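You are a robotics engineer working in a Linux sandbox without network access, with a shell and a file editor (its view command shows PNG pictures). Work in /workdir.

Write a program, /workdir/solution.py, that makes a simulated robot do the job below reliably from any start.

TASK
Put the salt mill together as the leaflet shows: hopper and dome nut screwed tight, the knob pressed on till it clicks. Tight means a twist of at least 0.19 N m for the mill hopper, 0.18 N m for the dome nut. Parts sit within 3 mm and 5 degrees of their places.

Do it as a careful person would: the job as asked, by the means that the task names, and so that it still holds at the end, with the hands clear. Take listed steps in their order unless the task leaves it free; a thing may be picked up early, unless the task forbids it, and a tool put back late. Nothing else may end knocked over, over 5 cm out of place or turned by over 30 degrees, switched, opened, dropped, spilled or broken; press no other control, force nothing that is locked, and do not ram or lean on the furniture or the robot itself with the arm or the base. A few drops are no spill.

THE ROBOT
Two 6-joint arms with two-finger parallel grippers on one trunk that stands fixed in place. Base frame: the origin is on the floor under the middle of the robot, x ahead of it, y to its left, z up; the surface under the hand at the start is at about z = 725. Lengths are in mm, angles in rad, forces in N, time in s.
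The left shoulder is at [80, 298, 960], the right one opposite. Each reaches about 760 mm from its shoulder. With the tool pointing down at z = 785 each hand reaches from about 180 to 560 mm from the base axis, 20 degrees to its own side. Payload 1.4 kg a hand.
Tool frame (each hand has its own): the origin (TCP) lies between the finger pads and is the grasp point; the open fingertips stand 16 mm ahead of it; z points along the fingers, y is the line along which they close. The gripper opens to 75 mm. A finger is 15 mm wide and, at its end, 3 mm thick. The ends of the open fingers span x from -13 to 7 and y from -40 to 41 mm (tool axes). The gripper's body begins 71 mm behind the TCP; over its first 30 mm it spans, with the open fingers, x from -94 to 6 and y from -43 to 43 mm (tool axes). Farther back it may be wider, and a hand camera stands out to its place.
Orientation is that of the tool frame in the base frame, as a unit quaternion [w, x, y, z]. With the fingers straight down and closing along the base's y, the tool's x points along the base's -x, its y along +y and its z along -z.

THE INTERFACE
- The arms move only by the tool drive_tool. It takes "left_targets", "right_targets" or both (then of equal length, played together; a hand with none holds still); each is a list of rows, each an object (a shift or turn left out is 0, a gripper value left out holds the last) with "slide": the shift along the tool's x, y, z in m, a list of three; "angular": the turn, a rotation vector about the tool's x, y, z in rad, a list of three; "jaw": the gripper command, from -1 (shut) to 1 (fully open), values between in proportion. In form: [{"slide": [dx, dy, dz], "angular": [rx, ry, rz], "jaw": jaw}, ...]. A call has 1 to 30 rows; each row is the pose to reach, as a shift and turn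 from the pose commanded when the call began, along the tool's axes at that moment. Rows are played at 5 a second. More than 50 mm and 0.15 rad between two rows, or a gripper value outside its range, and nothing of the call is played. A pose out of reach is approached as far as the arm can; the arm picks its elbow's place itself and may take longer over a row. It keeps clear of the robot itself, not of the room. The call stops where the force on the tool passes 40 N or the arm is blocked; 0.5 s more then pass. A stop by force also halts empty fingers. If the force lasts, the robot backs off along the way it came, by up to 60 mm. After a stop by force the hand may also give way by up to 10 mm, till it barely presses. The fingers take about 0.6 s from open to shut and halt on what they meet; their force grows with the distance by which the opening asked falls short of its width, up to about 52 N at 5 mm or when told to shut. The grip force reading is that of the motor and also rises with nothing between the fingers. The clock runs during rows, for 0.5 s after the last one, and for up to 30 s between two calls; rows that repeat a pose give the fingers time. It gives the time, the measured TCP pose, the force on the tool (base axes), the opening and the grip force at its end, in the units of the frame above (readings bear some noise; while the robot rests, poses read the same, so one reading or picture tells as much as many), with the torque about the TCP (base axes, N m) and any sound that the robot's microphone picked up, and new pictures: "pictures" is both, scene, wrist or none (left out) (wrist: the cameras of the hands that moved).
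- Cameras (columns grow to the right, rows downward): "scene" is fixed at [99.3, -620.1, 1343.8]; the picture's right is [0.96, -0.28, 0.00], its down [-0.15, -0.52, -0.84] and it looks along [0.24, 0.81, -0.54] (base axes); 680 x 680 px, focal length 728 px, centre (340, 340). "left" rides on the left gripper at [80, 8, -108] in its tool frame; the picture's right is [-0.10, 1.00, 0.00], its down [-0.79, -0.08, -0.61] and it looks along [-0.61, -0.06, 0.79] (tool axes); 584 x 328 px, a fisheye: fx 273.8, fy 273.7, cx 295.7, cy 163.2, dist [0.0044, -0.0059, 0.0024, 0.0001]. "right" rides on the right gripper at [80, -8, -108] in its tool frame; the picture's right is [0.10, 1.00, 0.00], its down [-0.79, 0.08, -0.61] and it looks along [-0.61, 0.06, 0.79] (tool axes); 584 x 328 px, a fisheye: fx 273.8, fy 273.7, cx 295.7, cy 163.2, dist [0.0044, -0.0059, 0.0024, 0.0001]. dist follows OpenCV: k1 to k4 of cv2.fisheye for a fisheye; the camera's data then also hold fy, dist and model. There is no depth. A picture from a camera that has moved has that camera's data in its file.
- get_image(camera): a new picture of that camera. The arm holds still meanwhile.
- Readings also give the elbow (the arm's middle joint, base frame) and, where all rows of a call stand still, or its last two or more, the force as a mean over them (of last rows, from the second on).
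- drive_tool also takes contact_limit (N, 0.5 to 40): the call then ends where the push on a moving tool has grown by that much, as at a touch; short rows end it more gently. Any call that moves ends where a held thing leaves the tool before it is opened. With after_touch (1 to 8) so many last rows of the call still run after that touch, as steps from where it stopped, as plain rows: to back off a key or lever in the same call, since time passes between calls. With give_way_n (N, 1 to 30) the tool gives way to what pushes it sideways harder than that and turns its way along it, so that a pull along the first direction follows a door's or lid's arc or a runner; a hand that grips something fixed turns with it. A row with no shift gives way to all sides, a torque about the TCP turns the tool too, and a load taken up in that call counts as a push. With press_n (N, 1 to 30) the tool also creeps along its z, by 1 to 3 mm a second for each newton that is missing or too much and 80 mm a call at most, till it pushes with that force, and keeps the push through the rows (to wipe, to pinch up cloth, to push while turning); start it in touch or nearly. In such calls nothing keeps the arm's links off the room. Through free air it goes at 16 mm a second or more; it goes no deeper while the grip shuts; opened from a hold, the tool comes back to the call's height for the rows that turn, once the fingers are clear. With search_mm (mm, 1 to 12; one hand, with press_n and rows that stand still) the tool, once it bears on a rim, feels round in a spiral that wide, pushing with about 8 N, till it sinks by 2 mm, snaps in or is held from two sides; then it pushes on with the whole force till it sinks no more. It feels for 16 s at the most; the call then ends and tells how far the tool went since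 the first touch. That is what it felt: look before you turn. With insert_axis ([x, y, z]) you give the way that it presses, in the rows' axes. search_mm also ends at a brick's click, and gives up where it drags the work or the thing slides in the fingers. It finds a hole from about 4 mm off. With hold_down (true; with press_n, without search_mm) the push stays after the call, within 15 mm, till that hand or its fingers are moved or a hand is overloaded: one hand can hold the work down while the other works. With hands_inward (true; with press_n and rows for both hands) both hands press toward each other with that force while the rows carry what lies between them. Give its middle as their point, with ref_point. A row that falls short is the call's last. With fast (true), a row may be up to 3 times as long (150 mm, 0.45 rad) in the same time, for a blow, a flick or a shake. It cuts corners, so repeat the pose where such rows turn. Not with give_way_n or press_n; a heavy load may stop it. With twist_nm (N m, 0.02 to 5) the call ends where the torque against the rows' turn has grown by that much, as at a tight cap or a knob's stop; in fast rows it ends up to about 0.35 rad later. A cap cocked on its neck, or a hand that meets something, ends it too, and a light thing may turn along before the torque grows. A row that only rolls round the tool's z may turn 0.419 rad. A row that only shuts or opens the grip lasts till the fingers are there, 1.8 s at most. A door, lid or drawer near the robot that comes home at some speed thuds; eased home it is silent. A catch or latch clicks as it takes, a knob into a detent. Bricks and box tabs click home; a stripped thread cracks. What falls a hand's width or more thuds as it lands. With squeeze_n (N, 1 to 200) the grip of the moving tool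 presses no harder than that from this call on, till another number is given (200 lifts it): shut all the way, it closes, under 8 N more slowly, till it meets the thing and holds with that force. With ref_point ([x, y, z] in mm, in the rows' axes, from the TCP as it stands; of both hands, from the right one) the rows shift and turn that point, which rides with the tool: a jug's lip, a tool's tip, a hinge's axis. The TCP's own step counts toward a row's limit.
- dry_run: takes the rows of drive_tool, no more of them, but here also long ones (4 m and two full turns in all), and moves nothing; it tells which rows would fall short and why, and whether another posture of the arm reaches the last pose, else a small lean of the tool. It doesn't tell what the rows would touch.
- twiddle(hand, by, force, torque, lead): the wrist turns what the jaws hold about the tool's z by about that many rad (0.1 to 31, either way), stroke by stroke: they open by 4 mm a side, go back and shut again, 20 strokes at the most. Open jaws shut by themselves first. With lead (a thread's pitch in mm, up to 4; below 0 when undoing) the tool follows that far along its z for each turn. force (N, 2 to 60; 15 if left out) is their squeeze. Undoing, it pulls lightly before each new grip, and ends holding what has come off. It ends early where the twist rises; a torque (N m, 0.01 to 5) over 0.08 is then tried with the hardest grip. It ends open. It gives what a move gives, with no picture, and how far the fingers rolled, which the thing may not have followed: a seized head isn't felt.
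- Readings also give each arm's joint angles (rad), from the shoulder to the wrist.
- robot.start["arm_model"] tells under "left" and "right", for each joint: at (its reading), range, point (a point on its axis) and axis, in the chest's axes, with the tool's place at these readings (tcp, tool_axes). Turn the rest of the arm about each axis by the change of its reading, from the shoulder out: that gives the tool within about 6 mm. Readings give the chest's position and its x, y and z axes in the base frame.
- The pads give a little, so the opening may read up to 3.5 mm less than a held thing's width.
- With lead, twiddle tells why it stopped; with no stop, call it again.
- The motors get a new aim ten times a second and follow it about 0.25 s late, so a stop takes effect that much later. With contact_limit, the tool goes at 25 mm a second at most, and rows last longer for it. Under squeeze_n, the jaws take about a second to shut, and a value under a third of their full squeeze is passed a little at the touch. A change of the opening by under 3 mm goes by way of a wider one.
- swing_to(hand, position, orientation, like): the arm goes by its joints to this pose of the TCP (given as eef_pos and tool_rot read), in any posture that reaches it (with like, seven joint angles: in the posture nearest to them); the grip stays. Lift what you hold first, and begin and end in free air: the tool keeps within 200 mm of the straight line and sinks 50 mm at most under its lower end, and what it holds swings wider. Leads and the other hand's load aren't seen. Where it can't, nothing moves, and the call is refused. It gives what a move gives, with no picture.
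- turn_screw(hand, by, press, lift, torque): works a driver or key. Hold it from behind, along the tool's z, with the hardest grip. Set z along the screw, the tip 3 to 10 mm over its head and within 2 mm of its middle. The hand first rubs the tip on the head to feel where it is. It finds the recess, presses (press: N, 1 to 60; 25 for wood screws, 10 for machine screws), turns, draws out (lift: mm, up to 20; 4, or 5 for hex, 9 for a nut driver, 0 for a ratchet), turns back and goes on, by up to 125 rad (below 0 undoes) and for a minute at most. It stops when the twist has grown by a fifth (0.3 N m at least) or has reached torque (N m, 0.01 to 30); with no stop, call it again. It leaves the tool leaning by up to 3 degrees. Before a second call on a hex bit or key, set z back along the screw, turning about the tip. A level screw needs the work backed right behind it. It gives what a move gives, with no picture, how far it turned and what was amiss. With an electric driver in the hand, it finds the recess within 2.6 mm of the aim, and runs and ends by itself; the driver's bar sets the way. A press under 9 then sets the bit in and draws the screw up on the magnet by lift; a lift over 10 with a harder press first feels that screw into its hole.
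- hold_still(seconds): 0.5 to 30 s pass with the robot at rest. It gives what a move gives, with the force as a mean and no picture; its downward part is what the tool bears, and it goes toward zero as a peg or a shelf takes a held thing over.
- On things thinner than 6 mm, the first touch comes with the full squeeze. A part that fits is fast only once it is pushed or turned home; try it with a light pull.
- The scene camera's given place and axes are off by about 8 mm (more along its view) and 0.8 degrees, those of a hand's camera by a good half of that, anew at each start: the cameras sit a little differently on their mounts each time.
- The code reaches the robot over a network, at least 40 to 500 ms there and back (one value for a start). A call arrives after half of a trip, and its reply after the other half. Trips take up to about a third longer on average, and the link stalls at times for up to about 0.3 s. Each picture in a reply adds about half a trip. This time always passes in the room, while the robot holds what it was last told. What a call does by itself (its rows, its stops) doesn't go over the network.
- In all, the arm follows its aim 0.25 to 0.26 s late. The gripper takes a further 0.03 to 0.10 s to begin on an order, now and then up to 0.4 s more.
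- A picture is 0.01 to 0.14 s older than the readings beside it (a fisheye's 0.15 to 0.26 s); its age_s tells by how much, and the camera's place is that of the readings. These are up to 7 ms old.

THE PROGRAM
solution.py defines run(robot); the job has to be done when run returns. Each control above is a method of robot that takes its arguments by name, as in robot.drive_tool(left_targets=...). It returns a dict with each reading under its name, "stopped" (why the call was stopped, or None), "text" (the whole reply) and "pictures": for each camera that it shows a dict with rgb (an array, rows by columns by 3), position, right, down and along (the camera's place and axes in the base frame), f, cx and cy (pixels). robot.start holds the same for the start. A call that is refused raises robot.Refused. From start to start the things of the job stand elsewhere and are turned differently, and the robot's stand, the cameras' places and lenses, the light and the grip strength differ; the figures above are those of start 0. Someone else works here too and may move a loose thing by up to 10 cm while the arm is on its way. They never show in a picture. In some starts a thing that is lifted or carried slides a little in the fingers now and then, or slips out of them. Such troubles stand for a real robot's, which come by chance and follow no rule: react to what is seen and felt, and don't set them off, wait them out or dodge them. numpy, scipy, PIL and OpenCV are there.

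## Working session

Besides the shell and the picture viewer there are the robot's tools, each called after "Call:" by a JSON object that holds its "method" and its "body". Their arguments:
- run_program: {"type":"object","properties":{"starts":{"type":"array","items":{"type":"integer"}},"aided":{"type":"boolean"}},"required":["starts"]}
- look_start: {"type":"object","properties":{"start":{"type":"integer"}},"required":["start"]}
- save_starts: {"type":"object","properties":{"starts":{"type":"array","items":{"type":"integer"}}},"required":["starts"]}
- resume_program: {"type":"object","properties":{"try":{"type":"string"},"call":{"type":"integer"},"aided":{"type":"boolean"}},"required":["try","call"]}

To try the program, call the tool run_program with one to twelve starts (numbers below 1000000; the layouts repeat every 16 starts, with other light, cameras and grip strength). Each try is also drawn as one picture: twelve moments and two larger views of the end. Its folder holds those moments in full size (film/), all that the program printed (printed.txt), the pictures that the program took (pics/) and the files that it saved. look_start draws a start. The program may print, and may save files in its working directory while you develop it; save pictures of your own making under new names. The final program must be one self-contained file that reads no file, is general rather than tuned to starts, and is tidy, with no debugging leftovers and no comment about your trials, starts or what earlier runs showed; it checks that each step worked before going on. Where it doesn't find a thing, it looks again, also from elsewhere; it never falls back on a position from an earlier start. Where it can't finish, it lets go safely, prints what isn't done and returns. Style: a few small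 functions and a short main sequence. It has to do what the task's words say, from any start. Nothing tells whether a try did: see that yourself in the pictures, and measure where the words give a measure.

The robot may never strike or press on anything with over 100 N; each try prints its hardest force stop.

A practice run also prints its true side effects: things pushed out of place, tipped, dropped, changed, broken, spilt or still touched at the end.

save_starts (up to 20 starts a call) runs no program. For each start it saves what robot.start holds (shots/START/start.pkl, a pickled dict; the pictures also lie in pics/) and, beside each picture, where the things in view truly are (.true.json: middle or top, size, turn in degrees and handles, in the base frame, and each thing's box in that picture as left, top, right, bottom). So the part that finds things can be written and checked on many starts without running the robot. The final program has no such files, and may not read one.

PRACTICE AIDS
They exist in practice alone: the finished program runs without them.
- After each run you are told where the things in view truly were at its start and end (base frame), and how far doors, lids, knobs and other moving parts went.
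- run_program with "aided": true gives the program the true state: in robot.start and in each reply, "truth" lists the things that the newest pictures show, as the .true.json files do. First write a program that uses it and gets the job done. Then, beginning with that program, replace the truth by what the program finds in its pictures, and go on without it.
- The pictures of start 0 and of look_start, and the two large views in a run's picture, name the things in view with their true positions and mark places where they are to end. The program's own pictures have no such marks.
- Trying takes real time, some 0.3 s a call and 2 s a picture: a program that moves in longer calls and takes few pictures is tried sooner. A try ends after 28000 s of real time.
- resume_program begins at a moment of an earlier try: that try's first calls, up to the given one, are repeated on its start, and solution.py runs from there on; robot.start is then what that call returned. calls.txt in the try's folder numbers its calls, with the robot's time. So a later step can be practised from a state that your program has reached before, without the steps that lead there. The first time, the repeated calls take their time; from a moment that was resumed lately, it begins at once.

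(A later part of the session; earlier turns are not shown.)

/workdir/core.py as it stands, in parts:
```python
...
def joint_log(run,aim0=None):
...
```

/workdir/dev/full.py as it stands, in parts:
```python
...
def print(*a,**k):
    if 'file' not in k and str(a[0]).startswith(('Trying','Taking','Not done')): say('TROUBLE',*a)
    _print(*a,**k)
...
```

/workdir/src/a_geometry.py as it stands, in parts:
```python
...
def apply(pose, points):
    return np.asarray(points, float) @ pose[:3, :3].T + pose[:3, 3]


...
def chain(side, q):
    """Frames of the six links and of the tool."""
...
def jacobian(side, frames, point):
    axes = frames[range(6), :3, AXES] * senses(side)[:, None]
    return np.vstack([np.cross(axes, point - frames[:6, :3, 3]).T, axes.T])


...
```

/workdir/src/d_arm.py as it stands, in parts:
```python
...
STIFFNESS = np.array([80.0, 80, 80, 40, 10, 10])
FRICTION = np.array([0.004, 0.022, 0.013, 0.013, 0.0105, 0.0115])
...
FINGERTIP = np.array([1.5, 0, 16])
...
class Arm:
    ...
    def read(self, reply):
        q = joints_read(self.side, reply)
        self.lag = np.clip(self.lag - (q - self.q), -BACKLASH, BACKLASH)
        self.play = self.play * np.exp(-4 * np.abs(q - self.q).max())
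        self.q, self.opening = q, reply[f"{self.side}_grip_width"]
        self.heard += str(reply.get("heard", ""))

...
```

```bash
cd /workdir && cat > t.py <<'EOF'
from core import *
import re
for run,part,sl in (('024_start50','dome nut',slice(0,25)),('024_start50','dome nut',slice(-22,None)),('024_start54','dome nut',slice(None)),('024_start50','hopper',slice(None)),('024_start51','hopper',slice(None)),('024_start48','hopper',slice(None))):
    L=open(f'runs/{run}/trace.txt').read().split('\n'); notes={}
    for l in L:
        m=re.match(r"\[(\d+) .*torque \['%s', 'spindle', '\w+'\] (\S+) (\S+) (\S+)"%part,l)
        if m: notes[int(m[1])]=(float(m[2]),float(m[3]))
    J=[j for j in joint_log(run) if j['n'] in notes][sl]
    print(run,part,J[0]['side'])
    rows=[]
    for j in J:
        s=j['side']; r=j['e']['reply']; F=chain(s,j['q']); tip=apply(F[6],FINGERTIP); Jm=jacobian(s,F,tip); sh=np.linalg.solve(Jm,-np.eye(6)[5]); tau=STIFFNESS*(j['aims'][-1]-j['q'])
        simt=-(r[s+'_torque'][2]+np.cross((F[6][:3,3]-tip)/1000,r[s+'_force'])[2])
        rows.append(np.r_[notes[j['n']],simt,(sh*tau).sum(),(sh*(tau-np.sign(sh)*FRICTION*STIFFNESS)).sum(),sh,tau])
    for x in rows[::max(1,len(rows)//8)]+rows[-1:]: print('  share %.2f twist %.2f sim %.2f all %.2f less friction %.2f'%tuple(x[:5]),x[5:11],x[11:])
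EOF
./py t.py
```

```text
024_start50 dome nut left
  share 0.35 twist 0.10 sim -0.14 all 1.01 less friction -0.25 [-0.05 -0.23  0.42 -0.49 -0.32 -1.05] [-0.41 -1.84  0.46 -0.24 -0.16 -0.2 ]
  share 0.35 twist 0.11 sim -0.11 all 1.13 less friction 0.12 [-0.06 -0.17  0.32 -0.38 -0.36 -1.02] [-0.39 -2.1   0.95 -0.45 -0.16 -0.21]
  share 0.35 twist 0.10 sim -0.11 all 1.41 less friction 0.62 [-0.06 -0.13  0.23 -0.27 -0.39 -1.  ] [-0.44 -2.82  2.21 -0.91 -0.17 -0.19]
  share 0.35 twist 0.10 sim -0.10 all 0.39 less friction -0.15 [-0.06 -0.08  0.14 -0.16 -0.42 -0.98] [-0.39  1.83  1.19 -0.5  -0.17 -0.19]
  share 0.34 twist 0.08 sim -0.04 all 0.21 less friction -0.12 [-0.06 -0.04  0.06 -0.05 -0.42 -0.98] [-0.6   1.18 -0.5   0.1  -0.19 -0.17]
  share 0.35 twist 0.12 sim -0.11 all 0.44 less friction 0.19 [-0.06  0.01 -0.02  0.06 -0.41 -0.98] [-0.54  2.   -2.26  0.8  -0.19 -0.21]
  share 0.34 twist 0.14 sim -0.12 all 0.84 less friction 0.37 [-0.06  0.06 -0.11  0.17 -0.39 -1.  ] [-0.41  2.27 -2.25  0.89 -0.18 -0.23]
  share 0.34 twist 0.07 sim -0.14 all 1.08 less friction 0.38 [-0.06  0.1  -0.2   0.28 -0.35 -1.02] [-0.42  2.17 -1.97  0.79 -0.15 -0.17]
  share 0.35 twist 0.10 sim -0.12 all 1.28 less friction 0.37 [-0.05  0.15 -0.28  0.38 -0.29 -1.04] [-0.46  1.9  -1.6   0.74 -0.18 -0.19]
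  share 0.35 twist 0.10 sim -0.12 all 1.28 less friction 0.37 [-0.05  0.15 -0.28  0.38 -0.29 -1.04] [-0.46  1.9  -1.6   0.74 -0.18 -0.19]
024_start50 dome nut left
  share 0.64 twist 0.26 sim -0.25 all 1.03 less friction -0.16 [-0.05 -0.21  0.39 -0.46 -0.33 -1.04] [-0.36 -1.89  0.11 -0.33 -0.17 -0.35]
  share 0.70 twist 0.26 sim -0.22 all 1.49 less friction 0.46 [-0.06 -0.18  0.33 -0.39 -0.36 -1.02] [-0.54 -2.48  1.06 -0.64 -0.18 -0.35]
  share 0.80 twist 0.21 sim -0.31 all 1.01 less friction 0.17 [-0.06 -0.14  0.25 -0.31 -0.39 -1.01] [-0.21 -2.24  0.7  -0.47 -0.14 -0.32]
  share 0.80 twist 0.19 sim -0.29 all 0.76 less friction 0.08 [-0.06 -0.11  0.19 -0.23 -0.41 -0.99] [-0.2  -2.16  0.5  -0.33 -0.14 -0.3 ]
  share 0.80 twist 0.29 sim -0.31 all 0.37 less friction -0.16 [-0.07 -0.08  0.14 -0.16 -0.42 -0.98] [-0.43  2.48  0.29 -0.23 -0.17 -0.39]
  share 0.80 twist 0.32 sim -0.30 all 0.68 less friction 0.27 [-0.07 -0.05  0.09 -0.09 -0.43 -0.98] [-0.19 -2.1   0.64 -0.24 -0.21 -0.4 ]
  share 0.80 twist 0.35 sim -0.34 all 0.41 less friction 0.16 [-0.07 -0.02  0.03 -0.01 -0.42 -0.98] [-0.13  2.03 -2.17  0.54 -0.2  -0.43]
  share 0.80 twist 0.41 sim -0.38 all 0.70 less friction 0.44 [-0.06  0.01 -0.02  0.06 -0.41 -0.98] [-0.2   2.13 -2.15  0.63 -0.21 -0.49]
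  share 0.80 twist 0.41 sim -0.39 all 0.91 less friction 0.50 [-0.06  0.04 -0.08  0.14 -0.4  -0.99] [-0.31  1.96 -1.86  0.58 -0.19 -0.5 ]
  share 0.80 twist 0.42 sim -0.41 all 1.37 less friction 0.81 [-0.06  0.07 -0.14  0.21 -0.38 -1.  ] [-0.1   2.45 -2.75  1.03 -0.18 -0.51]
  share 0.80 twist 0.45 sim -0.42 all 1.60 less friction 0.87 [-0.06  0.11 -0.2   0.28 -0.35 -1.01] [-0.14  2.24 -2.35  0.92 -0.16 -0.54]
  share 1.00 twist 0.58 sim -0.54 all 2.15 less friction 1.34 [-0.05  0.13 -0.24  0.32 -0.34 -1.02] [ 0.02  2.58 -2.96  1.23 -0.16 -0.67]
024_start54 dome nut left
  share 0.43 twist 0.21 sim -0.22 all 0.97 less friction -0.04 [-0.04 -0.18  0.33 -0.4  -0.28 -1.03] [-0.32 -1.96  0.24 -0.45 -0.18 -0.3 ]
  share 0.56 twist 0.21 sim -0.23 all 1.22 less friction 0.54 [-0.05 -0.1   0.19 -0.25 -0.34 -1.  ] [-0.1  -2.81  1.76 -0.87 -0.17 -0.3 ]
  share 0.80 twist 0.22 sim -0.25 all 0.60 less friction 0.26 [-0.05 -0.03  0.06 -0.1  -0.38 -0.98] [-0.08 -2.31  1.41 -0.62 -0.16 -0.32]
  share 0.80 twist 0.26 sim -0.24 all 0.57 less friction 0.24 [-0.06  0.04 -0.06  0.06 -0.4  -0.98] [-0.13  1.58 -1.09  0.31 -0.15 -0.37]
  share 0.80 twist 0.34 sim -0.34 all 1.22 less friction 0.55 [-0.05  0.1  -0.19  0.22 -0.38 -0.99] [-0.15  1.99 -1.79  0.77 -0.14 -0.45]
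  share 0.80 twist 0.38 sim -0.37 all 2.15 less friction 1.13 [-0.05  0.18 -0.33  0.38 -0.34 -1.02] [-0.21  2.29 -2.41  1.08 -0.11 -0.49]
  share 0.80 twist 0.44 sim -0.41 all 3.27 less friction 1.84 [-0.04  0.27 -0.49  0.54 -0.27 -1.05] [-0.36  2.47 -2.71  1.23 -0.06 -0.55]
  share 0.80 twist 0.37 sim -0.40 all 1.21 less friction 0.43 [-0.05 -0.12  0.23 -0.3  -0.33 -1.01] [-0.06 -2.32  0.87 -0.66 -0.18 -0.45]
  share 1.20 twist 0.68 sim -0.66 all 1.08 less friction 0.59 [-0.06 -0.06  0.11 -0.16 -0.38 -0.99] [-0.08 -2.1   0.46 -0.37 -0.29 -0.73]
  share 1.20 twist 0.68 sim -0.66 all 1.08 less friction 0.59 [-0.06 -0.06  0.11 -0.16 -0.38 -0.99] [-0.08 -2.1   0.46 -0.37 -0.29 -0.73]
024_start50 hopper left
  share 0.69 twist 0.26 sim -0.31 all 0.65 less friction 0.12 [-0.03 -0.07  0.14 -0.2  -0.3  -0.99] [ 0.    0.04  0.72 -0.71 -0.13 -0.37]
  share 0.80 twist 0.30 sim -0.33 all 0.85 less friction 0.34 [-0.03 -0.07  0.13 -0.19 -0.31 -0.99] [-0.03 -2.01  0.83 -0.81 -0.14 -0.41]
  share 0.90 twist 0.34 sim -0.39 all 0.93 less friction 0.43 [-0.03 -0.07  0.13 -0.18 -0.31 -0.99] [-0.01 -2.23  1.04 -0.89 -0.15 -0.45]
  share 1.00 twist 0.37 sim -0.43 all 0.96 less friction 0.48 [-0.03 -0.06  0.12 -0.16 -0.31 -0.99] [ 0.04 -2.34  1.22 -0.9  -0.16 -0.48]
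  share 1.00 twist 0.38 sim -0.47 all 0.79 less friction 0.34 [-0.03 -0.06  0.11 -0.15 -0.32 -0.99] [ 0.03 -1.96  0.54 -0.58 -0.16 -0.48]
  share 1.00 twist 0.36 sim -0.42 all 0.79 less friction 0.35 [-0.03 -0.06  0.11 -0.14 -0.32 -0.98] [ 0.06 -1.97  0.74 -0.62 -0.17 -0.47]
  share 1.10 twist 0.41 sim -0.43 all 0.82 less friction 0.41 [-0.03 -0.05  0.1  -0.13 -0.32 -0.98] [ 0.03 -2.08  0.7  -0.66 -0.18 -0.51]
  share 1.10 twist 0.41 sim -0.43 all 0.82 less friction 0.41 [-0.03 -0.05  0.1  -0.13 -0.32 -0.98] [ 0.03 -2.08  0.7  -0.66 -0.18 -0.51]
024_start51 hopper left
  share 0.70 twist 0.27 sim -0.33 all 0.68 less friction 0.35 [-0.01 -0.03  0.07 -0.13 -0.24 -0.98] [-0.33 -2.16  1.27 -0.89 -0.17 -0.37]
  share 1.00 twist 0.37 sim -0.35 all 0.79 less friction 0.47 [-0.01 -0.03  0.06 -0.12 -0.25 -0.98] [-0.33 -2.89  1.25 -0.96 -0.2  -0.47]
  share 1.00 twist 0.40 sim -0.42 all 0.81 less friction 0.51 [-0.01 -0.03  0.05 -0.11 -0.25 -0.98] [-0.33 -2.99  1.44 -1.01 -0.21 -0.49]
  share 1.00 twist 0.40 sim -0.42 all 0.81 less friction 0.51 [-0.01 -0.03  0.05 -0.11 -0.25 -0.98] [-0.33 -2.99  1.44 -1.01 -0.21 -0.49]
024_start48 hopper left
  share 0.64 twist 0.24 sim -0.27 all 0.52 less friction 0.26 [-0.03 -0.01  0.03 -0.11 -0.3  -0.99] [ 0.11 -0.21  1.4  -0.81 -0.17 -0.35]
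  share 0.70 twist 0.28 sim -0.35 all 0.56 less friction 0.31 [-0.03 -0.01  0.02 -0.1  -0.3  -0.99] [ 0.15 -1.78  1.31 -0.79 -0.18 -0.38]
  share 0.80 twist 0.29 sim -0.32 all 0.53 less friction 0.30 [-0.03 -0.01  0.02 -0.09 -0.31 -0.99] [ 0.2  -1.74  1.35 -0.71 -0.19 -0.39]
  share 0.80 twist 0.32 sim -0.39 all 0.55 less friction 0.33 [-0.03 -0.    0.01 -0.08 -0.31 -0.99] [ 0.23 -1.77  1.39 -0.71 -0.19 -0.42]
  share 0.90 twist 0.34 sim -0.41 all 0.56 less friction 0.35 [-0.03 -0.    0.01 -0.07 -0.31 -0.99] [ 0.25 -1.85  1.49 -0.75 -0.2  -0.44]
  share 1.00 twist 0.38 sim -0.42 all 0.57 less friction 0.38 [-0.03  0.    0.   -0.06 -0.31 -0.98] [ 0.2  -1.88  1.52 -0.77 -0.21 -0.47]
  share 1.00 twist 0.38 sim -0.45 all 0.55 less friction 0.37 [-0.03  0.   -0.   -0.05 -0.31 -0.98] [ 0.23 -1.87  1.58 -0.79 -0.21 -0.48]
  share 1.00 twist 0.38 sim -0.45 all 0.55 less friction 0.37 [-0.03  0.   -0.   -0.05 -0.31 -0.98] [ 0.23 -1.87  1.58 -0.79 -0.21 -0.48]
```

```bash
cd /workdir; ls; wc -l src/*.py; cat mk.sh; cat dev/full.py; cat dev/rec.py
```

```text
G0.pkl
__pycache__
calls.py
core.py
dev
ed.py
hop.py
jl.py
lay.py
ledges.py
lib0.py
mk.sh
mock.py
nut.py
old
pics
plan_test.py
py
reach.py
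runs
shots
solution.py
src
start0
t.py
t2.py
t3.py
torq.py
tr.sh
util.py
v
  162 src/a_geometry.py
  226 src/b_camera.py
  210 src/c_shapes.py
  174 src/d_arm.py
   58 src/e_find.py
  234 src/f_bench.py
  195 src/g_hands.py
  518 src/h_steps.py
   57 src/i_main.py
 1834 total
#!/bin/bash
# usage: mk.sh dev/X.py minutes
cd /workdir; cat src/*.py dev/rec.py "$1" > solution.py; echo "UNTIL=$(( $(date +%s) + 60*${2:-60} ))" >> solution.py; python3 -m py_compile solution.py
_print=print
def print(*a,**k):
    if 'file' not in k and str(a[0]).startswith(('Trying','Taking','Not done')): say('TROUBLE',*a)
    _print(*a,**k)
def main(robot):
    b,k=restore(robot)
    for i in range(k,len(STEPS)):
        ok=attempt(robot,b,*STEPS[i])
        if i==0:
            for n,p in b.poses.items(): say(n,p[:3,3],'%.0f'%np.degrees(heading(p)),tr(n))
        if not ok: print('Not done: '+STEPS[i][0]); break
        checkpoint(b,STEPS[i][0],i+1)
    else: print('ALL DONE')
    withdraw(robot,b)


import pickle, time, os, sys, traceback, glob, json
np.set_printoptions(precision=1, suppress=True, linewidth=200)
NAMES={'base':'salt mill base','drawer':'mill drawer','burr ring':'burr ring','spindle':'mill spindle','spindle rest':'spindle rest','hopper':'mill hopper','lid':'hopper lid','collar':'thrust collar','crank':'mill crank','dome nut':'dome nut','knob':'crank knob'}
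KNOWN={'stopped','text','time_s','chest position','chest axes','truth','pictures','taken'}|{s+'_'+k for s in SIGN for k in ('eef_pos','tool_rot','force','torque','grip_width','grasp_force','joint angles','elbow','mean force')}
class Rec:
    def __init__(s, robot):
        s.robot=robot; s.start=robot.start; s.Refused=robot.Refused; s.n=0; s.t=0; s.truth={}; s.log=open('log.pkl','wb'); s.last=robot.start; s.t0=time.time(); s.state={}
        s.see(robot.start)
    def see(s,r):
        s.t=r.get("time_s",s.t); s.last=r; s.texts=(s.__dict__.get("texts",[])+[r.get("text","")])[-5:]
        for t in r.get('truth') or []: s.truth[t['name']]=t
    def __getattr__(s,name):
        f=getattr(s.robot,name)
        def call(**kw):
            if time.time()>UNTIL: raise SystemError('out of practice time')
            r=f(**kw); s.see(r); s.n+=1
            s.put(dict(kind='call',n=s.n,name=name,kw=kw,reply={k:v for k,v in r.items() if k!='pictures'}))
            if r.get('stopped'): say('   STOPPED',r['stopped'])
            for k in r:
                if k not in KNOWN and 'joints allow' not in k and not k.startswith('stop'): say('   EXTRA',k,str(r[k])[:200])
            return r
        return call
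    def put(s,x): pickle.dump(x,s.log); s.log.flush()
def key_of(r): return [round(r['time_s'],1)]+[round(x,1) for side in SIGN for x in r[side+'_eef_pos']]
def slim(v): return {k:x for k,x in v.__dict__.items() if k not in ('tones','words','spots','free')}
def say(*a):
    with open('trace.txt','a') as f: print('[%d %.0fs]'%(REC.n,REC.t),*a,file=f)
    if a[0].startswith('END'): print('[%d %.0fs]'%(REC.n,REC.t),*a)
def tr(name):
    t=REC.truth.get(NAMES[name]); return 'true(%s y%s t%s z%s)'%(t['centre'][:2],t['yaw'],t['tilt'],t['foot_top_z'][0]) if t else ''
def note(self,tag,names,*rest):
    if tag in('measure','grip','drawer'):
        views,motion,q=rest
        arm=self.arms[views[0].side]
        poses={n:(views[0].hand@arm.grip if tag=='grip' else self.poses[n]) for n in names}
        p=poses[names[0]]; new=p if tag=='drawer' else motion@p
        REC.put(dict(kind='fit',n=REC.n,tag=tag,names=names,views=[slim(v) for v in views],poses=poses,motion=motion if tag!='drawer' else np.eye(4),q=q,all=dict(self.poses),truth=dict(REC.truth)))
        say('  ',tag,names[0],len(names),'q%.2f'%q,'d',apply(motion,p[:3,3])-p[:3,3],'r',np.degrees(rotvec(motion[:3,:3])),'at',new[:3,3],'%.0f'%np.degrees(heading(new)),'sup',[v.support for v in views],tr(names[0]))
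    else: say('  ',tag,names,*[np.round(x,3 if np.abs(x).max()<0.7 else 1).tolist() for x in rest],*[tr(n) for n in names])
Bench.note=note
def checkpoint(b,label,step=None):
    REC.hold_still(seconds=0.5)
    d={k:v for k,v in b.__dict__.items() if k not in('arms','sight','room')}
    d=dict(bench=d,sight=b.sight.__dict__,arms={s:{k:(tuple(v) if k=='hold' and v else v) for k,v in a.__dict__.items() if k not in('robot','other')} for s,a in b.arms.items()},n=REC.n,truth=REC.truth,step=step)
    try: pickle.dump(d,open('ck_%d.pkl'%REC.n,'wb')); json.dump(key_of(REC.last),open('ck_%d.key'%REC.n,'w'))
    except Exception as e: say('NO CHECKPOINT',repr(e))
    say('CHECKPOINT',label,'call',REC.n,'real %.0f cpu %.0f'%(time.time()-REC.t0,time.process_time()))
def restore(robot):
    if robot.start['time_s']<1: return Assembly(robot),0
    key=np.array(key_of(robot.start))
    dist,f=min((np.abs(np.array(json.load(open(f)))-key).max(),f) for f in glob.glob('/workdir/runs/*/ck_*.key'))
    d=pickle.load(open(f[:-3]+'pkl','rb')); REC.n=d['n']; REC.truth=d['truth']; say('restored',f,dist)
    b=Assembly.__new__(Assembly); b.__dict__.update(d['bench']); b.sight=Sight.__new__(Sight); b.sight.__dict__.update(d['sight']); b.arms={}; b.mishaps=0; b.chance=np.random.default_rng(0)
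    b.room=[(TRUNK,np.eye(4)),(SURROUNDINGS,frame((*b.origin,TABLE)))]
    for s,x in d['arms'].items():
        a=b.arms[s]=Arm.__new__(Arm); a.sag=np.zeros(6); a.friction=FRICTION; a.heard=''; a.middle=0.8; a.__dict__.update(x); a.robot=robot; a.hold=a.hold and Grip(*a.hold)
    b.arms['left'].other,b.arms['right'].other=b.arms['right'],b.arms['left']
    return b,d['step']
def run(robot):
    global REC
    REC=Rec(robot)
    try: main(REC)
    except Exception: say('   ',traceback.format_exc()); print(traceback.format_exc()[-300:])
    say('END real %.0f cpu %.0f'%(time.time()-REC.t0,time.process_time()))
```

```bash
cd /workdir; cat src/h_steps.py
```

```text
# ---------------------------------------------------------------- putting the mill together

# For each stacked part, heights of its foot over the base's: where it can catch on the way down, and where it sits.
Fit = namedtuple("Fit", "ledges seat")
FITS = {
    "burr ring": Fit((82,), 72),
    "spindle": Fit((82, 72), 62),
    "hopper": Fit((82.5,), 78),
    "lid": Fit((183, 171, 150, 127), 121),
    "collar": Fit((183, 171), 150),
    "crank": Fit((183, 171), 159),
    "dome nut": Fit((182.7,), 177),
    "knob": Fit((177,), 164),
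}
HOVER = 4.5
SEARCH = [np.zeros(3)] * 3 + [radius * turn(2, radius + np.radians(angle))[0]
                              for radius in (0.7, 1.5, 1.0, 2.2) for angle in (0, 180, 60, 240, 120, 300)]

# For each screwed part: the height at which the fingers turn it and their squeeze, the degrees of a row when it runs free and
# of a step when it is tightened, its turns and its final seat.
Thread = namedtuple("Thread", "height squeeze row step turns seat")
THREADS = {"hopper": Thread(114, 8, 6, 2, 2.3, 72), "dome nut": Thread(177, 13, 7.5, 4, 6.7, 171)}
TIGHT_AT_WRIST, TIGHT_AT_CRANK = 0.38, 0.25

DRAWER_HOME = frame((-5.6, 0, 11.5))
CORRIDOR = Shape(box((-175, -58), (-52, 52), (0, 100)), box((-240, -175), (-40, 40), (28, 100)))
ELBOW_ROOM = Shape(box((-95, 80), (-85, 85), (0, 100)))
MILL_WEIGHT, CRANK_LENGTH, CRANK_HEADING = 11.0, 70, -np.pi / 2


class Assembly(Hands):
    """The steps of the leaflet."""

    def on_base(self, pose):
        return inverse(self.poses["base"]) @ pose

    def height_of(self, pose):
        return pose[2, 3] - self.poses["base"][2, 3]

    def swung(self, pose, angle):
        """A pose turned about the mill's axis."""
        return self.poses["base"] @ upright((0, 0, 0), angle) @ self.on_base(pose)

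    def watch(self, arm, hands, point):
        """Puts the other camera where it sees a point from the side, clear of arm with its hand at any of hands."""
        watcher, options = arm.other, []
        busy = np.vstack([balls_of(arm.frames(arm.joints_at(hand)), arm.opening + 16) for hand in hands])
        for away, bearing, rise, aside, pitch in product((185, 215, 250, 290), range(-110, 111, 15), (0.2, 0.45), (-42, -28, 28, 42), (15, 32, 50)):
            pose = tool((0, 0, 0), bearing + aside, pitch)
            eye = point + turn(2, np.radians(bearing)) @ [-away, 0, away * rise]
            pose[:3, 3] = eye - apply(pose, camera_mount(watcher.side)[:3, 3])
            sight = (point - eye) @ (pose @ camera_mount(watcher.side))[:3, :3]
            across = abs(np.sin(np.radians(bearing - tool_angles(hands[0])[0])))
            if -0.45 < sight[1] / sight[2] < (0.25 if abs(aside) > 30 else 0.0):
                options.append((np.hypot(1, rise) * away / (across + 0.05), eye, pose))
        for _, eye, pose in sorted(options, key=lambda option: option[0]):
            if (slack(watcher.joints_at(pose)) > 0.12 and self.clearance(watcher, [pose], 0, self.things(), busy)[0] > 15
                    and distance_to(hand_shapes(hands[0], arm.opening), np.linspace(eye, point, 20)[:-5]).min() > 0):
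                self.travel(watcher, pose, 0)
                return [watcher]
        return []

    def locate_mill(self, views):
        """Measures the mill in the first view, and brings the other views into line with that."""
        self.set_mill(self.poses["base"])
        steady = [name for name in self.built if name not in ("crank", "knob")]
        if not any(self.measure(steady, views[:1], shift, 0.7, spin=spin, along=self.built, least=least)
                   for shift, spin, least in ((2, 0.015, 0.33), (5, 0.06, 0.22))):
            raise Trouble("the mill is not where it stood")
        mill = [(SHAPES[name], self.poses[name]) for name in steady]
        for view in views[1:]:
            motion, quality = fit(mill, [view], np.r_[2, 2, 2, 0, 0, 0], self.loads(), self.poses["base"][:3, 3])
            self.note("watcher", [], motion[:3, 3], quality, view.support)
            if quality > 0.2:
                view.pose = inverse(motion) @ view.pose

    def set_crank(self, yaw):
        self.built["crank"] = upright(FITS["crank"].seat * UP, yaw)
        if "knob" in self.built:
            self.built["knob"] = self.built["crank"] @ frame((CRANK_LENGTH, 0, FITS["knob"].seat - FITS["crank"].seat))
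        self.poses.update({name: self.poses["base"] @ self.built[name] for name in ("crank", "knob") if name in self.built})

    def locate_crank(self, views):
        """Finds the crank on the mill, beginning at the heading that it had; returns its heading from the base's."""
        names, before = [name for name in ("crank", "knob") if name in self.built], heading(self.built["crank"])
        for offset in sorted(np.radians(np.arange(-180, 180, 7.5)), key=abs):
            self.set_crank(before + offset)
            if self.measure(names, views, 0.7, 0.7, 0.012, 0.06, least=0.42 if offset else 0.35):
                self.built.update({name: self.on_base(self.poses[name]) for name in names})
                return heading(self.built["crank"])
        self.set_crank(before)
        raise Trouble("the crank is not seen on the mill")

    # The drawer and the base

    def insert_drawer(self):
        """Slides the drawer half-way in. Held askew, it enters with one corner, is pressed to that side and is guided by it."""
        self.clear([(CORRIDOR, self.poses["base"])], ("base", "drawer"))
        base = self.poses["base"]
        arm, _ = self.fetch("drawer", [base @ frame((-62, 0, 0))], 45)
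        rear = lambda x, y, z, yaw=0: base @ upright((x, y, z), yaw) @ frame((-39, 0, 0)) @ inverse(arm.grip)
        reached = lambda: apply(self.on_base(arm.part), (39, 0, 0))
        self.travel(arm, rear(-70, 0, 50))
        for side in (-1, 1, -1, 1):
            askew, inward = -0.14 * side, side * base[:3, 1]
            arm.go(rear(-62, -3.5 * side, 22, askew), 6)
            self.sight_in(arm, [arm])
            self.set_mill(base)
            arm.settle(rear(-54.5, -3.5 * side, 11.3, askew), apply(arm.grip, (39, 0, 0)), 1.3, 2, 5)
            arm.dip(reached()[2] - 9.5)
            self.note("rear", ["drawer"], side, reached())
            level = np.clip(reached()[2], 10.5, 14) + 0.8
            for height in (level, level - 2.5, level + 1.5):
                arm.go(rear(-36, -3.5 * side, height, askew), 2)
                self.note("rear", ["drawer"], side, reached())
                if reached()[0] > -45:
                    break
            arm.go(rear(reached()[0] - 0.5, 1.5 * side, level, askew), 1.5, force=2.5 * inward)
            self.note("rear", ["drawer"], side, reached())
            arm.go(rear(-26, 0, level, 0.8 * askew), 2, force=1.5 * inward)
            self.note("rear", ["drawer"], side, reached())
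            if reached()[0] > -37:
                arm.go(rear(-16, 0, level), 2)
                self.note("rear", ["drawer"], side, reached())
            if reached()[0] > -28:
                self.let_go(arm, 45)
                self.built["drawer"] = frame((self.on_base(self.poses["drawer"])[0, 3], 0, DRAWER_HOME[2, 3]))
                return
            arm.go(rear(-64, 0, level), 5)
        raise Trouble("the drawer does not enter its bay")

    def drawer_gap(self, arm):
        """How far the drawer stands out, by sight."""
        views = [self.look(arm)]
        self.set_mill(self.poses["base"])
        if not self.measure(["base"], views, 2, 0.5, spin=0.02, along=self.built):
            raise Trouble("the mill is not where it stood")
        found = []
        for gap in range(0, 73, 6):
            pose = self.poses["base"] @ DRAWER_HOME @ frame((-gap, 0, 0), turn(1, -0.05 * (gap > 40)))
            motion, quality = fit([(SHAPES["drawer"], pose)], views, np.r_[2, 0.5, 0.8, 0, 0.002 + gap / 2000, 0.01],
                                  self.things("drawer"), pose[:3, 3], pose[:3, :3])
            found.append((quality, DRAWER_HOME[0, 3] - self.on_base(motion @ pose)[0, 3]))
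        quality, gap = max(found)
        self.built["drawer"] = DRAWER_HOME @ frame((-gap, 0, 0))
        self.set_mill(self.poses["base"])
        self.note("drawer", ["drawer"], views, np.eye(4), quality)
        self.note("gap", ["drawer"], np.round(sorted(found)[-4:], 2) / [1, 100])
        if quality < 0.35:
            raise Trouble("the drawer is not seen in its bay")
        return gap

    def shut_drawer(self):
        """Pushes the drawer home with a fingertip on either side of its knob, till the fingers stall at the right place."""
        behind = lambda gap, up=0: (self.poses["base"] @ DRAWER_HOME @ tool((-48 - gap, 0, 20 + up), 0, 48 - 0.28 * max(gap, 0))
                                    @ frame(-FINGERTIP))
        gap = DRAWER_HOME[0, 3] - self.built["drawer"][0, 3]
        arm = max(self.arms.values(), key=lambda arm: slack(arm.joints_at(behind(0))))
        self.park(arm.other)
        for _ in range(3):
            self.travel(arm, behind(gap + 16, 40), 44)
            gap = self.drawer_gap(arm)
            arm.go(behind(gap + 12), 10)
            arm.go(behind(5), 5)
            arm.go(behind(-3), 2, force=self.poses["base"][:3, 0] * 1.5)
            stalled = (inverse(self.poses["base"]) @ (arm.pose - behind(0)) @ np.r_[FINGERTIP, 1])[:3]
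            self.note("pushed", ["drawer"], stalled)
            arm.go(behind(16), 6)
            arm.go(behind(20, 30), 10)
            gap = self.drawer_gap(arm)
            if np.abs(stalled).max() < 12 and gap < 3.5 and (abs(stalled[0]) < 3 or gap < 2):
                self.built["drawer"] = DRAWER_HOME
                return self.set_mill(self.poses["base"])
        raise Trouble("the drawer does not go home")

    def draw_near(self):
        """Slides the base, with most of its weight on the hand, to where both arms can work above it."""
        start, options = self.poses["base"], []
        for x, y in product(min(self.origin[0] - 40, 455) - np.array([0, 15]), range(-30, 46, 15)):
            way = [upright(spot) for spot in np.linspace(start[:3, 3], (x, y, TABLE), 6)]
            zone = [(ELBOW_ROOM, pose) for pose in way[1:]]
            names = self.standing_in(zone, self.built)
            options.append((len(names) + 50 * ("spindle rest" in names) + abs(y - 15) / 30 + np.linalg.norm(way[-1] - start) / 100, zone))
        zone = min(options, key=lambda option: option[0])[1]
        self.clear(zone, [*self.built, "spindle rest", "spindle"])
        goal = zone[-1][1]
        choice = self.choose("base", self.poses["base"], [goal])
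        self.pick("base", choice)
        arm, hand, lead = choice.arm, choice.arm.pose, np.zeros(3)
        for share in (0.25, 0.5, 0.75, 1):
            arm.drive([arm.readings_at(hand) + arm.lead(arm.q, share * MILL_WEIGHT * UP)] * 2)
        for _ in range(3):
            arm.go(moved(goal, lead) @ inverse(arm.grip), 6, force=MILL_WEIGHT * UP)
            miss = (goal - arm.part)[:3, 3] * [1, 1, 0]
            self.note("slid", ["base"], miss, tilt(arm.part), arm.part[2, 3])
            lead = np.clip(lead + miss, -30, 30)
            if np.linalg.norm(miss) < 8:
                break
        rest = arm.readings_at(upright((*arm.part[:2, 3], TABLE), heading(arm.part)) @ inverse(arm.grip))
        arm.drive(list(np.linspace(arm.aim, rest, 9)[1:]) + [rest])
        self.let_go(arm, 45)
        self.locate_mill([self.look(arm)])
        if np.linalg.norm((self.poses["base"] - goal)[:3, 3]) > 25:
            raise Trouble("the base does not slide")

    # Stacking parts on the axis

    def place(self, name, height):
        """Where a part's foot is in line with its place, at a height over the base's foot."""
        anchor = self.poses["base"] if "spindle" not in self.built or name == "hopper" else self.poses["spindle"]
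        start = apply(self.poses["crank"], (CRANK_LENGTH, 0, 15)) if name == "knob" else anchor[:3, 3]
        return start + anchor[:3, 2] * (self.poses["base"][2, 3] + height - start[2])

    def sight_in(self, arm, eyes):
        """Measures the mill, its spindle and the held part in new pictures."""
        views = [self.look(eye) for eye in eyes]
        self.locate_mill(views)
        if arm.held == "knob":
            self.locate_crank(views)
        elif "hopper" in self.built:
            self.measure(["spindle"], views, 0.4, 0.3, 0.012 if "lid" in self.built else 0.004, along=list(self.built)[6:])
        if not grips(arm, arm.hold) or not self.measure_grip(arm, views):
            raise Trouble(f"the {arm.held} is not seen in the hand")

    def offer(self, name, yaws=ANY, sweep=(0,)):
        """Fetches a part and holds it over its place; returns the arm, the hand's pose by height, and the arms that look on."""
        ledges, seat = FITS[name]
        over = 20 + max(self.height_of(self.poses[part]) + SHAPES[part].high[2] for part in self.built)
        arm, goal = self.fetch(name, spun(upright(self.place(name, seat), heading(self.poses["base"])), yaws), over - seat,
                               [(ELBOW_ROOM, self.poses["base"])], sweep)
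        hand = lambda height, yaw=sweep[0]: upright(self.place(name, height), heading(goal) + np.radians(yaw)) @ inverse(arm.grip)
        self.travel(arm, hand(over))
        hands = [hand(height, yaw) for height in (over, ledges[0], seat) for yaw in sweep]
        eyes = [arm] + self.watch(arm, hands, self.place(name, ledges[0] - 10))
        self.note("offer", [name], [tool_angles(eye.pose) for eye in eyes], SIGN[arm.side])
        self.sight_in(arm, eyes)
        return arm, hand, eyes

    def pass_ledge(self, arm, hand, ledge, eyes, sweep=(0,)):
        """Lines the held part up over a ledge and dips it past; where it catches, it tries again a little aside or turned."""
        margin = min(4.3, 0.7 * (ledge - FITS[arm.held].seat))
        passed = lambda: self.height_of(arm.part) < ledge - margin
        if passed():
            return
        if self.height_of(arm.part) > ledge + 12:
            arm.go(hand(ledge + 9), 6)
        for count, offset in enumerate(SEARCH):
            yaw, further = sweep[count % len(sweep)], sweep[(count + 1) % len(sweep)]
            if count % 3 == 0:
                arm.settle(moved(hand(ledge, yaw), offset), arm.grip[:3, 3], 1.5, 2.5, HOVER + 1, 4)
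                self.sight_in(arm, eyes)
            arm.settle(moved(hand(ledge, yaw), offset), arm.grip[:3, 3], gap=HOVER)
            self.note("over", [arm.held], ledge, offset, ((arm.pose - hand(ledge)) @ arm.grip)[:3, 3])
            arm.dip(self.height_of(arm.part) - ledge + 7)
            self.note("dipped", [arm.held, "spindle"], ((arm.pose - hand(ledge)) @ arm.grip)[:3, 3])
            if not passed():
                if further == yaw:
                    arm.dip(6)
                else:
                    arm.follow([hand(ledge - 4 - 4 * share, yaw + share * (further - yaw)) for share in np.linspace(0, 1, 13)[1:]])
                self.note("again", [arm.held, "spindle"], ((arm.pose - hand(ledge)) @ arm.grip)[:3, 3])
            if passed():
                return
            arm.dip(-HOVER - 1)
        raise Trouble(f"the {arm.held} catches on its way down")

    def lower(self, arm, seat):
        """Lowers the held part straight down to its seat."""
        hand, short = arm.pose, lambda: self.height_of(arm.part) - seat
        depth = short()
        for _ in range(4):
            before = short()
            arm.go(moved(hand, (max(before - 14, -3) - depth) * UP), 3)
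            self.note("lowered", [arm.held], short(), (arm.pose - hand)[:2, 3])
            if short() < 1 or short() > before - 1:
                break

    def leave(self, arm, eyes):
        """Lets go of a part on the mill and makes sure that it sits there."""
        name = self.let_go(arm, 25)
        self.poses[name] = upright(self.place(name, FITS[name].seat), heading(self.poses[name]))
        views = [self.look(eye) for eye in eyes]
        self.locate_mill(views)
        seen = self.measure([name], views, 1, 3, 0.05)
        self.note("height", [name], self.height_of(self.poses[name]))
        if seen and self.height_of(self.poses[name]) > FITS[name].seat + 3.5:
            raise Trouble(f"the {name} does not sit")
        self.built[name] = upright(FITS[name].seat * UP, heading(self.on_base(self.poses[name])))

    def seated(self, arm, eyes):
        """Tells by sight if the held part is down."""
        ledges, seat = FITS[arm.held]
        self.sight_in(arm, eyes)
        return self.height_of(arm.part) < min(seat + 6, (seat + ledges[-1]) / 2)

    def stack(self, name, yaws=ANY, sweep=(0,)):
        """Puts a part on the mill's axis."""
        ledges, seat = FITS[name]
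        arm, hand, eyes = self.offer(name, yaws, sweep)
        for ledge in ledges[:-1]:
            self.pass_ledge(arm, hand, ledge, eyes, sweep)
        for _ in range(3):
            self.pass_ledge(arm, hand, ledges[-1], eyes, sweep)
            self.lower(arm, seat)
            if self.seated(arm, eyes):
                return self.leave(arm, eyes)
            arm.dip(-HOVER)
        raise Trouble(f"the {name} does not go down")

    def insert_spindle(self):
        """The cone is tucked into the burr ring with its rim aslant, is righted there, and is rocked till its peg drops in."""
        arm, hand, eyes = self.offer("spindle")
        (rim, peg), seat = FITS["spindle"]
        for count in range(5):
            ahead = turn(2, np.radians(tool_angles(hand(rim))[0]) + np.pi * (count % 2))[:, 0]

            def aslant(height, lean, shift=0, bearing=0):
                pivot = self.place("spindle", height + rim - peg)
                return frame(pivot + shift * ahead, rot(lean * turn(2, bearing) @ np.cross(UP, ahead))) @ frame(-pivot) @ hand(height)

            arm.go(aslant(rim + 14, 0.2, -2.5), 6)
            self.sight_in(arm, eyes)
            arm.settle(aslant(rim, 0.2, -2.5), apply(arm.grip, (rim - peg) * UP), 0.7, 2, HOVER + 3)
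            self.note("over", ["spindle"], rim, (inverse(self.poses["base"]) @ arm.part @ [0, 0, 10, 1])[:3], ahead)
            arm.dip(self.height_of(arm.part) - rim + 5)
            self.note("dipped", ["spindle"], (inverse(self.poses["base"]) @ arm.part @ [0, 0, 10, 1])[:3])
            arm.follow([aslant(rim - 4 - step / 2, 0.2, step / 2 - 2) for step in range(7)], force=ahead - UP)
            self.note("slid", ["spindle"], (inverse(self.poses["base"]) @ arm.part @ [0, 0, 10, 1])[:3])
            arm.follow([aslant(rim - 7 - 5 * share, 0.2 * (1 - share), 1 - share) for share in np.linspace(0, 1, 12)], force=ahead / 2)
            self.note("righted", ["spindle"], (inverse(self.poses["base"]) @ arm.part @ [0, 0, 10, 1])[:3])
            if self.height_of(arm.part) < rim - 5:
                self.lower(arm, seat)
                if self.height_of(arm.part) > seat + 4:
                    arm.follow([aslant(peg - 6, 0.06, 0, bearing) for bearing in np.linspace(0, 12, 28)] + [hand(peg - 6)] * 2)
                    self.note("rocked", ["spindle"], (inverse(self.poses["base"]) @ arm.part @ [0, 0, 10, 1])[:3])
                    self.lower(arm, seat)
                if self.seated(arm, eyes):
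                    return self.leave(arm, eyes)
            arm.rise(rim + 12 - self.height_of(arm.part), 3)
        raise Trouble("the spindle does not go down")

    # Screwing

    def strokes(self, name, helper):
        """An arm, its poses round a part on the mill's axis by heading, and the first and last heading of a stroke."""
        options, offsets = [], np.arange(-70, 71, 5)
        theirs = helper and balls_of(helper.frames(helper.joints), 0)
        for arm, pitch in product([arm for arm in self.arms.values() if arm is not helper], (15, 20, 25, 30)):
            hand = lambda yaw, rise=0, pitch=pitch: (tool(apply(self.poses["base"], (THREADS[name].height + rise) * UP), yaw, pitch + rise / 5)
                                                     @ frame(-FINGERTIP))
            ahead = np.degrees(np.arctan2(*(self.poses["base"][:3, 3] - shoulder(arm.side))[1::-1]))
            poses = [hand(ahead + offset) for offset in offsets]
            free = self.clearance(arm, poses, GRIPS[name].width + 16, self.things(name, "crank", "spindle"), theirs) > 0
            free &= [slack(arm.joints_at(pose)) > 0.05 for pose in poses]
            span = [np.abs(offsets)[~free & (sign * offsets >= 0)].min(initial=75) - 5 for sign in (-1, 1)]
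            options.append((sum(span) - 2 * pitch - 99 * (min(span) < 10), arm, hand, ahead + span[1], ahead - span[0]))
        _, arm, hand, first, last = max(options, key=lambda option: option[0])
        if first - last < 30:
            raise Trouble(f"there is no room to turn the {name}")
        return arm, hand, first, last

    def tighten(self, name, arm, start, span, tightness):
        """Turns a part on in small steps with the hardest grip; gives the degrees turned and the share of the torque reached."""
        arm.settle(start, FINGERTIP, 1.2, 2, tries=6)
        arm.jaws(0, squeeze_n=200)
        hand, step, angle, share = arm.pose, THREADS[name].step, 0, 0.5
        holds = grips(arm, GRIPS[name]) and (hand - start)[2, 3] > -4
        while holds and angle < span and share < 1 and (share > 0.3 or angle < 6 * step):
            angle += step
            arm.follow([self.swung(hand, np.radians(part - angle)) for part in (step / 2, 0)], rest=0)
            share = max(tightness(arm), arm.twist() / (1.5 * TIGHT_AT_WRIST))
            self.note("torque", [name, "spindle", "base"], share, arm.twist())
        return max(angle, 15), share

    def screw(self, name, tightness, helper=None):
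        """Runs a part down its thread with light strokes, then tightens it. tightness gives the share of the torque wanted."""
        thread, opening = THREADS[name], GRIPS[name].width + 16
        arm, hand, first, last = self.strokes(name, helper)
        self.note("strokes", [name], first, last, tool_angles(hand(0)), SIGN[arm.side])
        if not helper:
            self.park(arm.other)
        middle, span = (first + last) / 2, min(first - last, 25 * thread.step)
        arc = lambda start, end, step, rise: [hand(yaw, rise) for yaw in np.linspace(start, end, int(abs(end - start) / step) + 2)[1:]]
        self.travel(arm, hand(middle, 38), opening)
        self.locate_mill([self.look(arm)])
        arm.go(hand(middle), 6)
        turned, share, firm = 0, 0, False
        while share < 1 and turned < 360 * (thread.turns + 2):
            arm.follow(arc(tool_angles(arm.pose)[0], middle + span / 2 if firm else first, 7.5, 1), opening, rest=0)
            if firm:
                angle, share = self.tighten(name, arm, hand(middle + span / 2), span, tightness)
                turned += angle
                firm = share > 0.3
                self.ease(arm, opening)
                continue
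            arm.settle(hand(first), FINGERTIP, 2.5, 3, tries=2)
            try:
                arm.follow(arc(first, last, thread.row, 0), 0, -UP, 0, squeeze_n=thread.squeeze, twist_nm=0.2)
            except Trouble:
                firm = True
            turned += max(first - tool_angles(arm.pose)[0], 15)
            firm = firm or turned > 360 * thread.turns or (helper and tightness(arm) > 0.4)
            self.note("stroke", [name, "spindle", "crank"], turned / 360, arm.opening, tightness(arm), (arm.pose - hand(last))[:3, 3])
        arm.follow(arc(tool_angles(arm.pose)[0], middle, 7.5, 1) + between(hand(middle), hand(middle, 38), 10), opening)
        if share < 1:
            raise Trouble(f"the {name} does not get tight")
        self.check_screwed(name, arm)

    def check_screwed(self, name, arm):
        """Makes sure that a tight part has gone all the way down."""
        self.built[name] = frame(THREADS[name].seat * UP)
        views = [self.look(arm)]
        self.locate_mill(views)
        if self.measure([name], views, 0.6, 2, 0.01) and self.height_of(self.poses[name]) > THREADS[name].seat + 4:
            raise Trouble(f"the {name} is stuck above its seat")

    def screw_hopper(self):
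        self.screw("hopper", lambda arm: arm.twist() / TIGHT_AT_WRIST)

    def screw_nut(self):
        """The spindle would turn with the nut, so the right hand's shut fingers stand in the crank's way and feel the torque."""
        helper = self.arms["right"]
        stop = lambda back, up=0: self.poses["base"] @ tool((8, -55, 161 + up), 74, 79) @ frame(-FINGERTIP - (0, 0, back))
        self.park(helper.other)
        self.travel(helper, stop(36, 15), 0)
        self.locate_mill([self.look(helper)])
        helper.go(stop(36), 8)
        helper.go(stop(0), 5)
        helper.settle(stop(0), FINGERTIP, 1.5, 2, tries=4)
        helper.drive([helper.q] * 2)

        def tightness(_):
            force = STIFFNESS[4] * (helper.aim - helper.q + FRICTION)[4] / (LINKS[6] + FINGERTIP)[2]
            return force * (CRANK_LENGTH - 8) / TIGHT_AT_CRANK

        self.screw("dome nut", tightness, helper)
        helper.go(stop(40) @ frame((0, 12, 0)), 6)
        self.set_crank(np.radians(-85))
        views = [self.look(helper.other)]
        self.locate_mill(views)
        self.locate_crank(views)

    # The knob

    def press_knob(self):
        """Sets the knob on the crank's pin and presses no harder than it needs to click."""
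        arm, hand, eyes = self.offer("knob")
        arm.heard = ""
        self.pass_ledge(arm, hand, FITS["knob"].ledges[0], eyes)
        self.lower(arm, FITS["knob"].seat)
        rest = arm.readings_at(arm.pose)
        for force in range(4, 29, 3):
            self.note("press", ["knob", "crank", "lid"], force, self.height_of(arm.part))
            if "snap" in arm.heard or "click" in arm.heard:
                self.built["knob"] = self.on_base(arm.part)
                return self.swing_crank(arm)
            if self.height_of(arm.part) < FITS["knob"].seat - 14:
                break
            lead = arm.lead(rest, -force * UP)
            arm.drive([rest + lead + np.clip(lead, -FRICTION, FRICTION)] * 2)
        raise Trouble("the knob does not click")

    def swing_crank(self, arm):
        """With the knob in the hand, brings the crank level and toward the heading that the leaflet shows; then lets go."""
        knob = self.on_base(arm.part)
        yaw = np.arctan2(knob[1, 3], knob[0, 3])
        angle = np.clip(wrap(CRANK_HEADING - yaw), -0.5, 0.5)
        self.set_crank(yaw)
        level = moved(arm.pose, (self.poses["knob"] - arm.part)[:3, 3])
        arm.follow([self.swung(level, part) for part in np.linspace(0, angle, int(abs(angle) / 0.04) + 2)])
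        arm.settle(self.swung(level, angle), arm.grip[:3, 3], 1.5, 2.5, tries=3)
        self.note("swung", ["knob", "crank", "spindle", "lid"], angle)
        self.let_go(arm, 40)
        self.set_crank(yaw + angle)

    def aim_crank(self):
        """Makes sure that the knob is on and that the crank points as in the leaflet."""
        for _ in range(9):
            miss = wrap(CRANK_HEADING - heading(self.built["crank"]))
            choice = self.choose("knob", self.poses["knob"], [self.swung(self.poses["knob"], np.clip(miss, -0.5, 0.5))])
            arm = min(self.arms.values(), key=lambda arm: np.linalg.norm((arm.pose - self.poses["knob"])[:3, 3]))
            if np.linalg.norm((arm.pose - self.poses["knob"])[:3, 3]) > 90 and choice.arm:
                arm = choice.arm
                self.park(arm.other)
                self.travel(arm, moved(self.poses["knob"] @ choice.grasp, 40 * UP), 50)
            views = [self.look(arm)]
            self.locate_mill(views)
            if abs(wrap(CRANK_HEADING - self.locate_crank(views))) < 0.055:
                return
            self.pick("knob", choice)
            self.swing_crank(choice.arm)
        raise Trouble("the crank does not point the right way")

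    # Trouble

    def free_hands(self):
        """Lets go of the mill, and stands a part that is still held on the table; the spindle, which cannot stand, is kept."""
        for arm in self.arms.values():
            arm.relax()
            if arm.held:
                arm.jaws(0)
                arm.held = arm.held if arm.opening > arm.hold.width / 4 else None
            if arm.held in self.built:
                self.let_go(arm, 40)
                self.set_mill(self.poses["base"])
            elif not arm.held and 5 < arm.opening < 70:
                self.ease(arm, arm.opening + 12)
                arm.rise(35)
        for arm in self.arms.values():
            part = arm.held and arm.part
            if arm.held and np.linalg.norm((part - self.poses["base"])[:2, 3]) < 20:
                arm.rise(max(0, 25 + 175 * ("spindle" in self.built) - self.height_of(part)), 3)
            if arm.held not in (None, "spindle"):
                self.park(arm.other)
                spots = self.free_spots(arm.held, part, [(ELBOW_ROOM, self.poses["base"]), (CORRIDOR, self.poses["base"])])
                self.put_down(arm, self.handiest(arm, sum(spots, [])))
```

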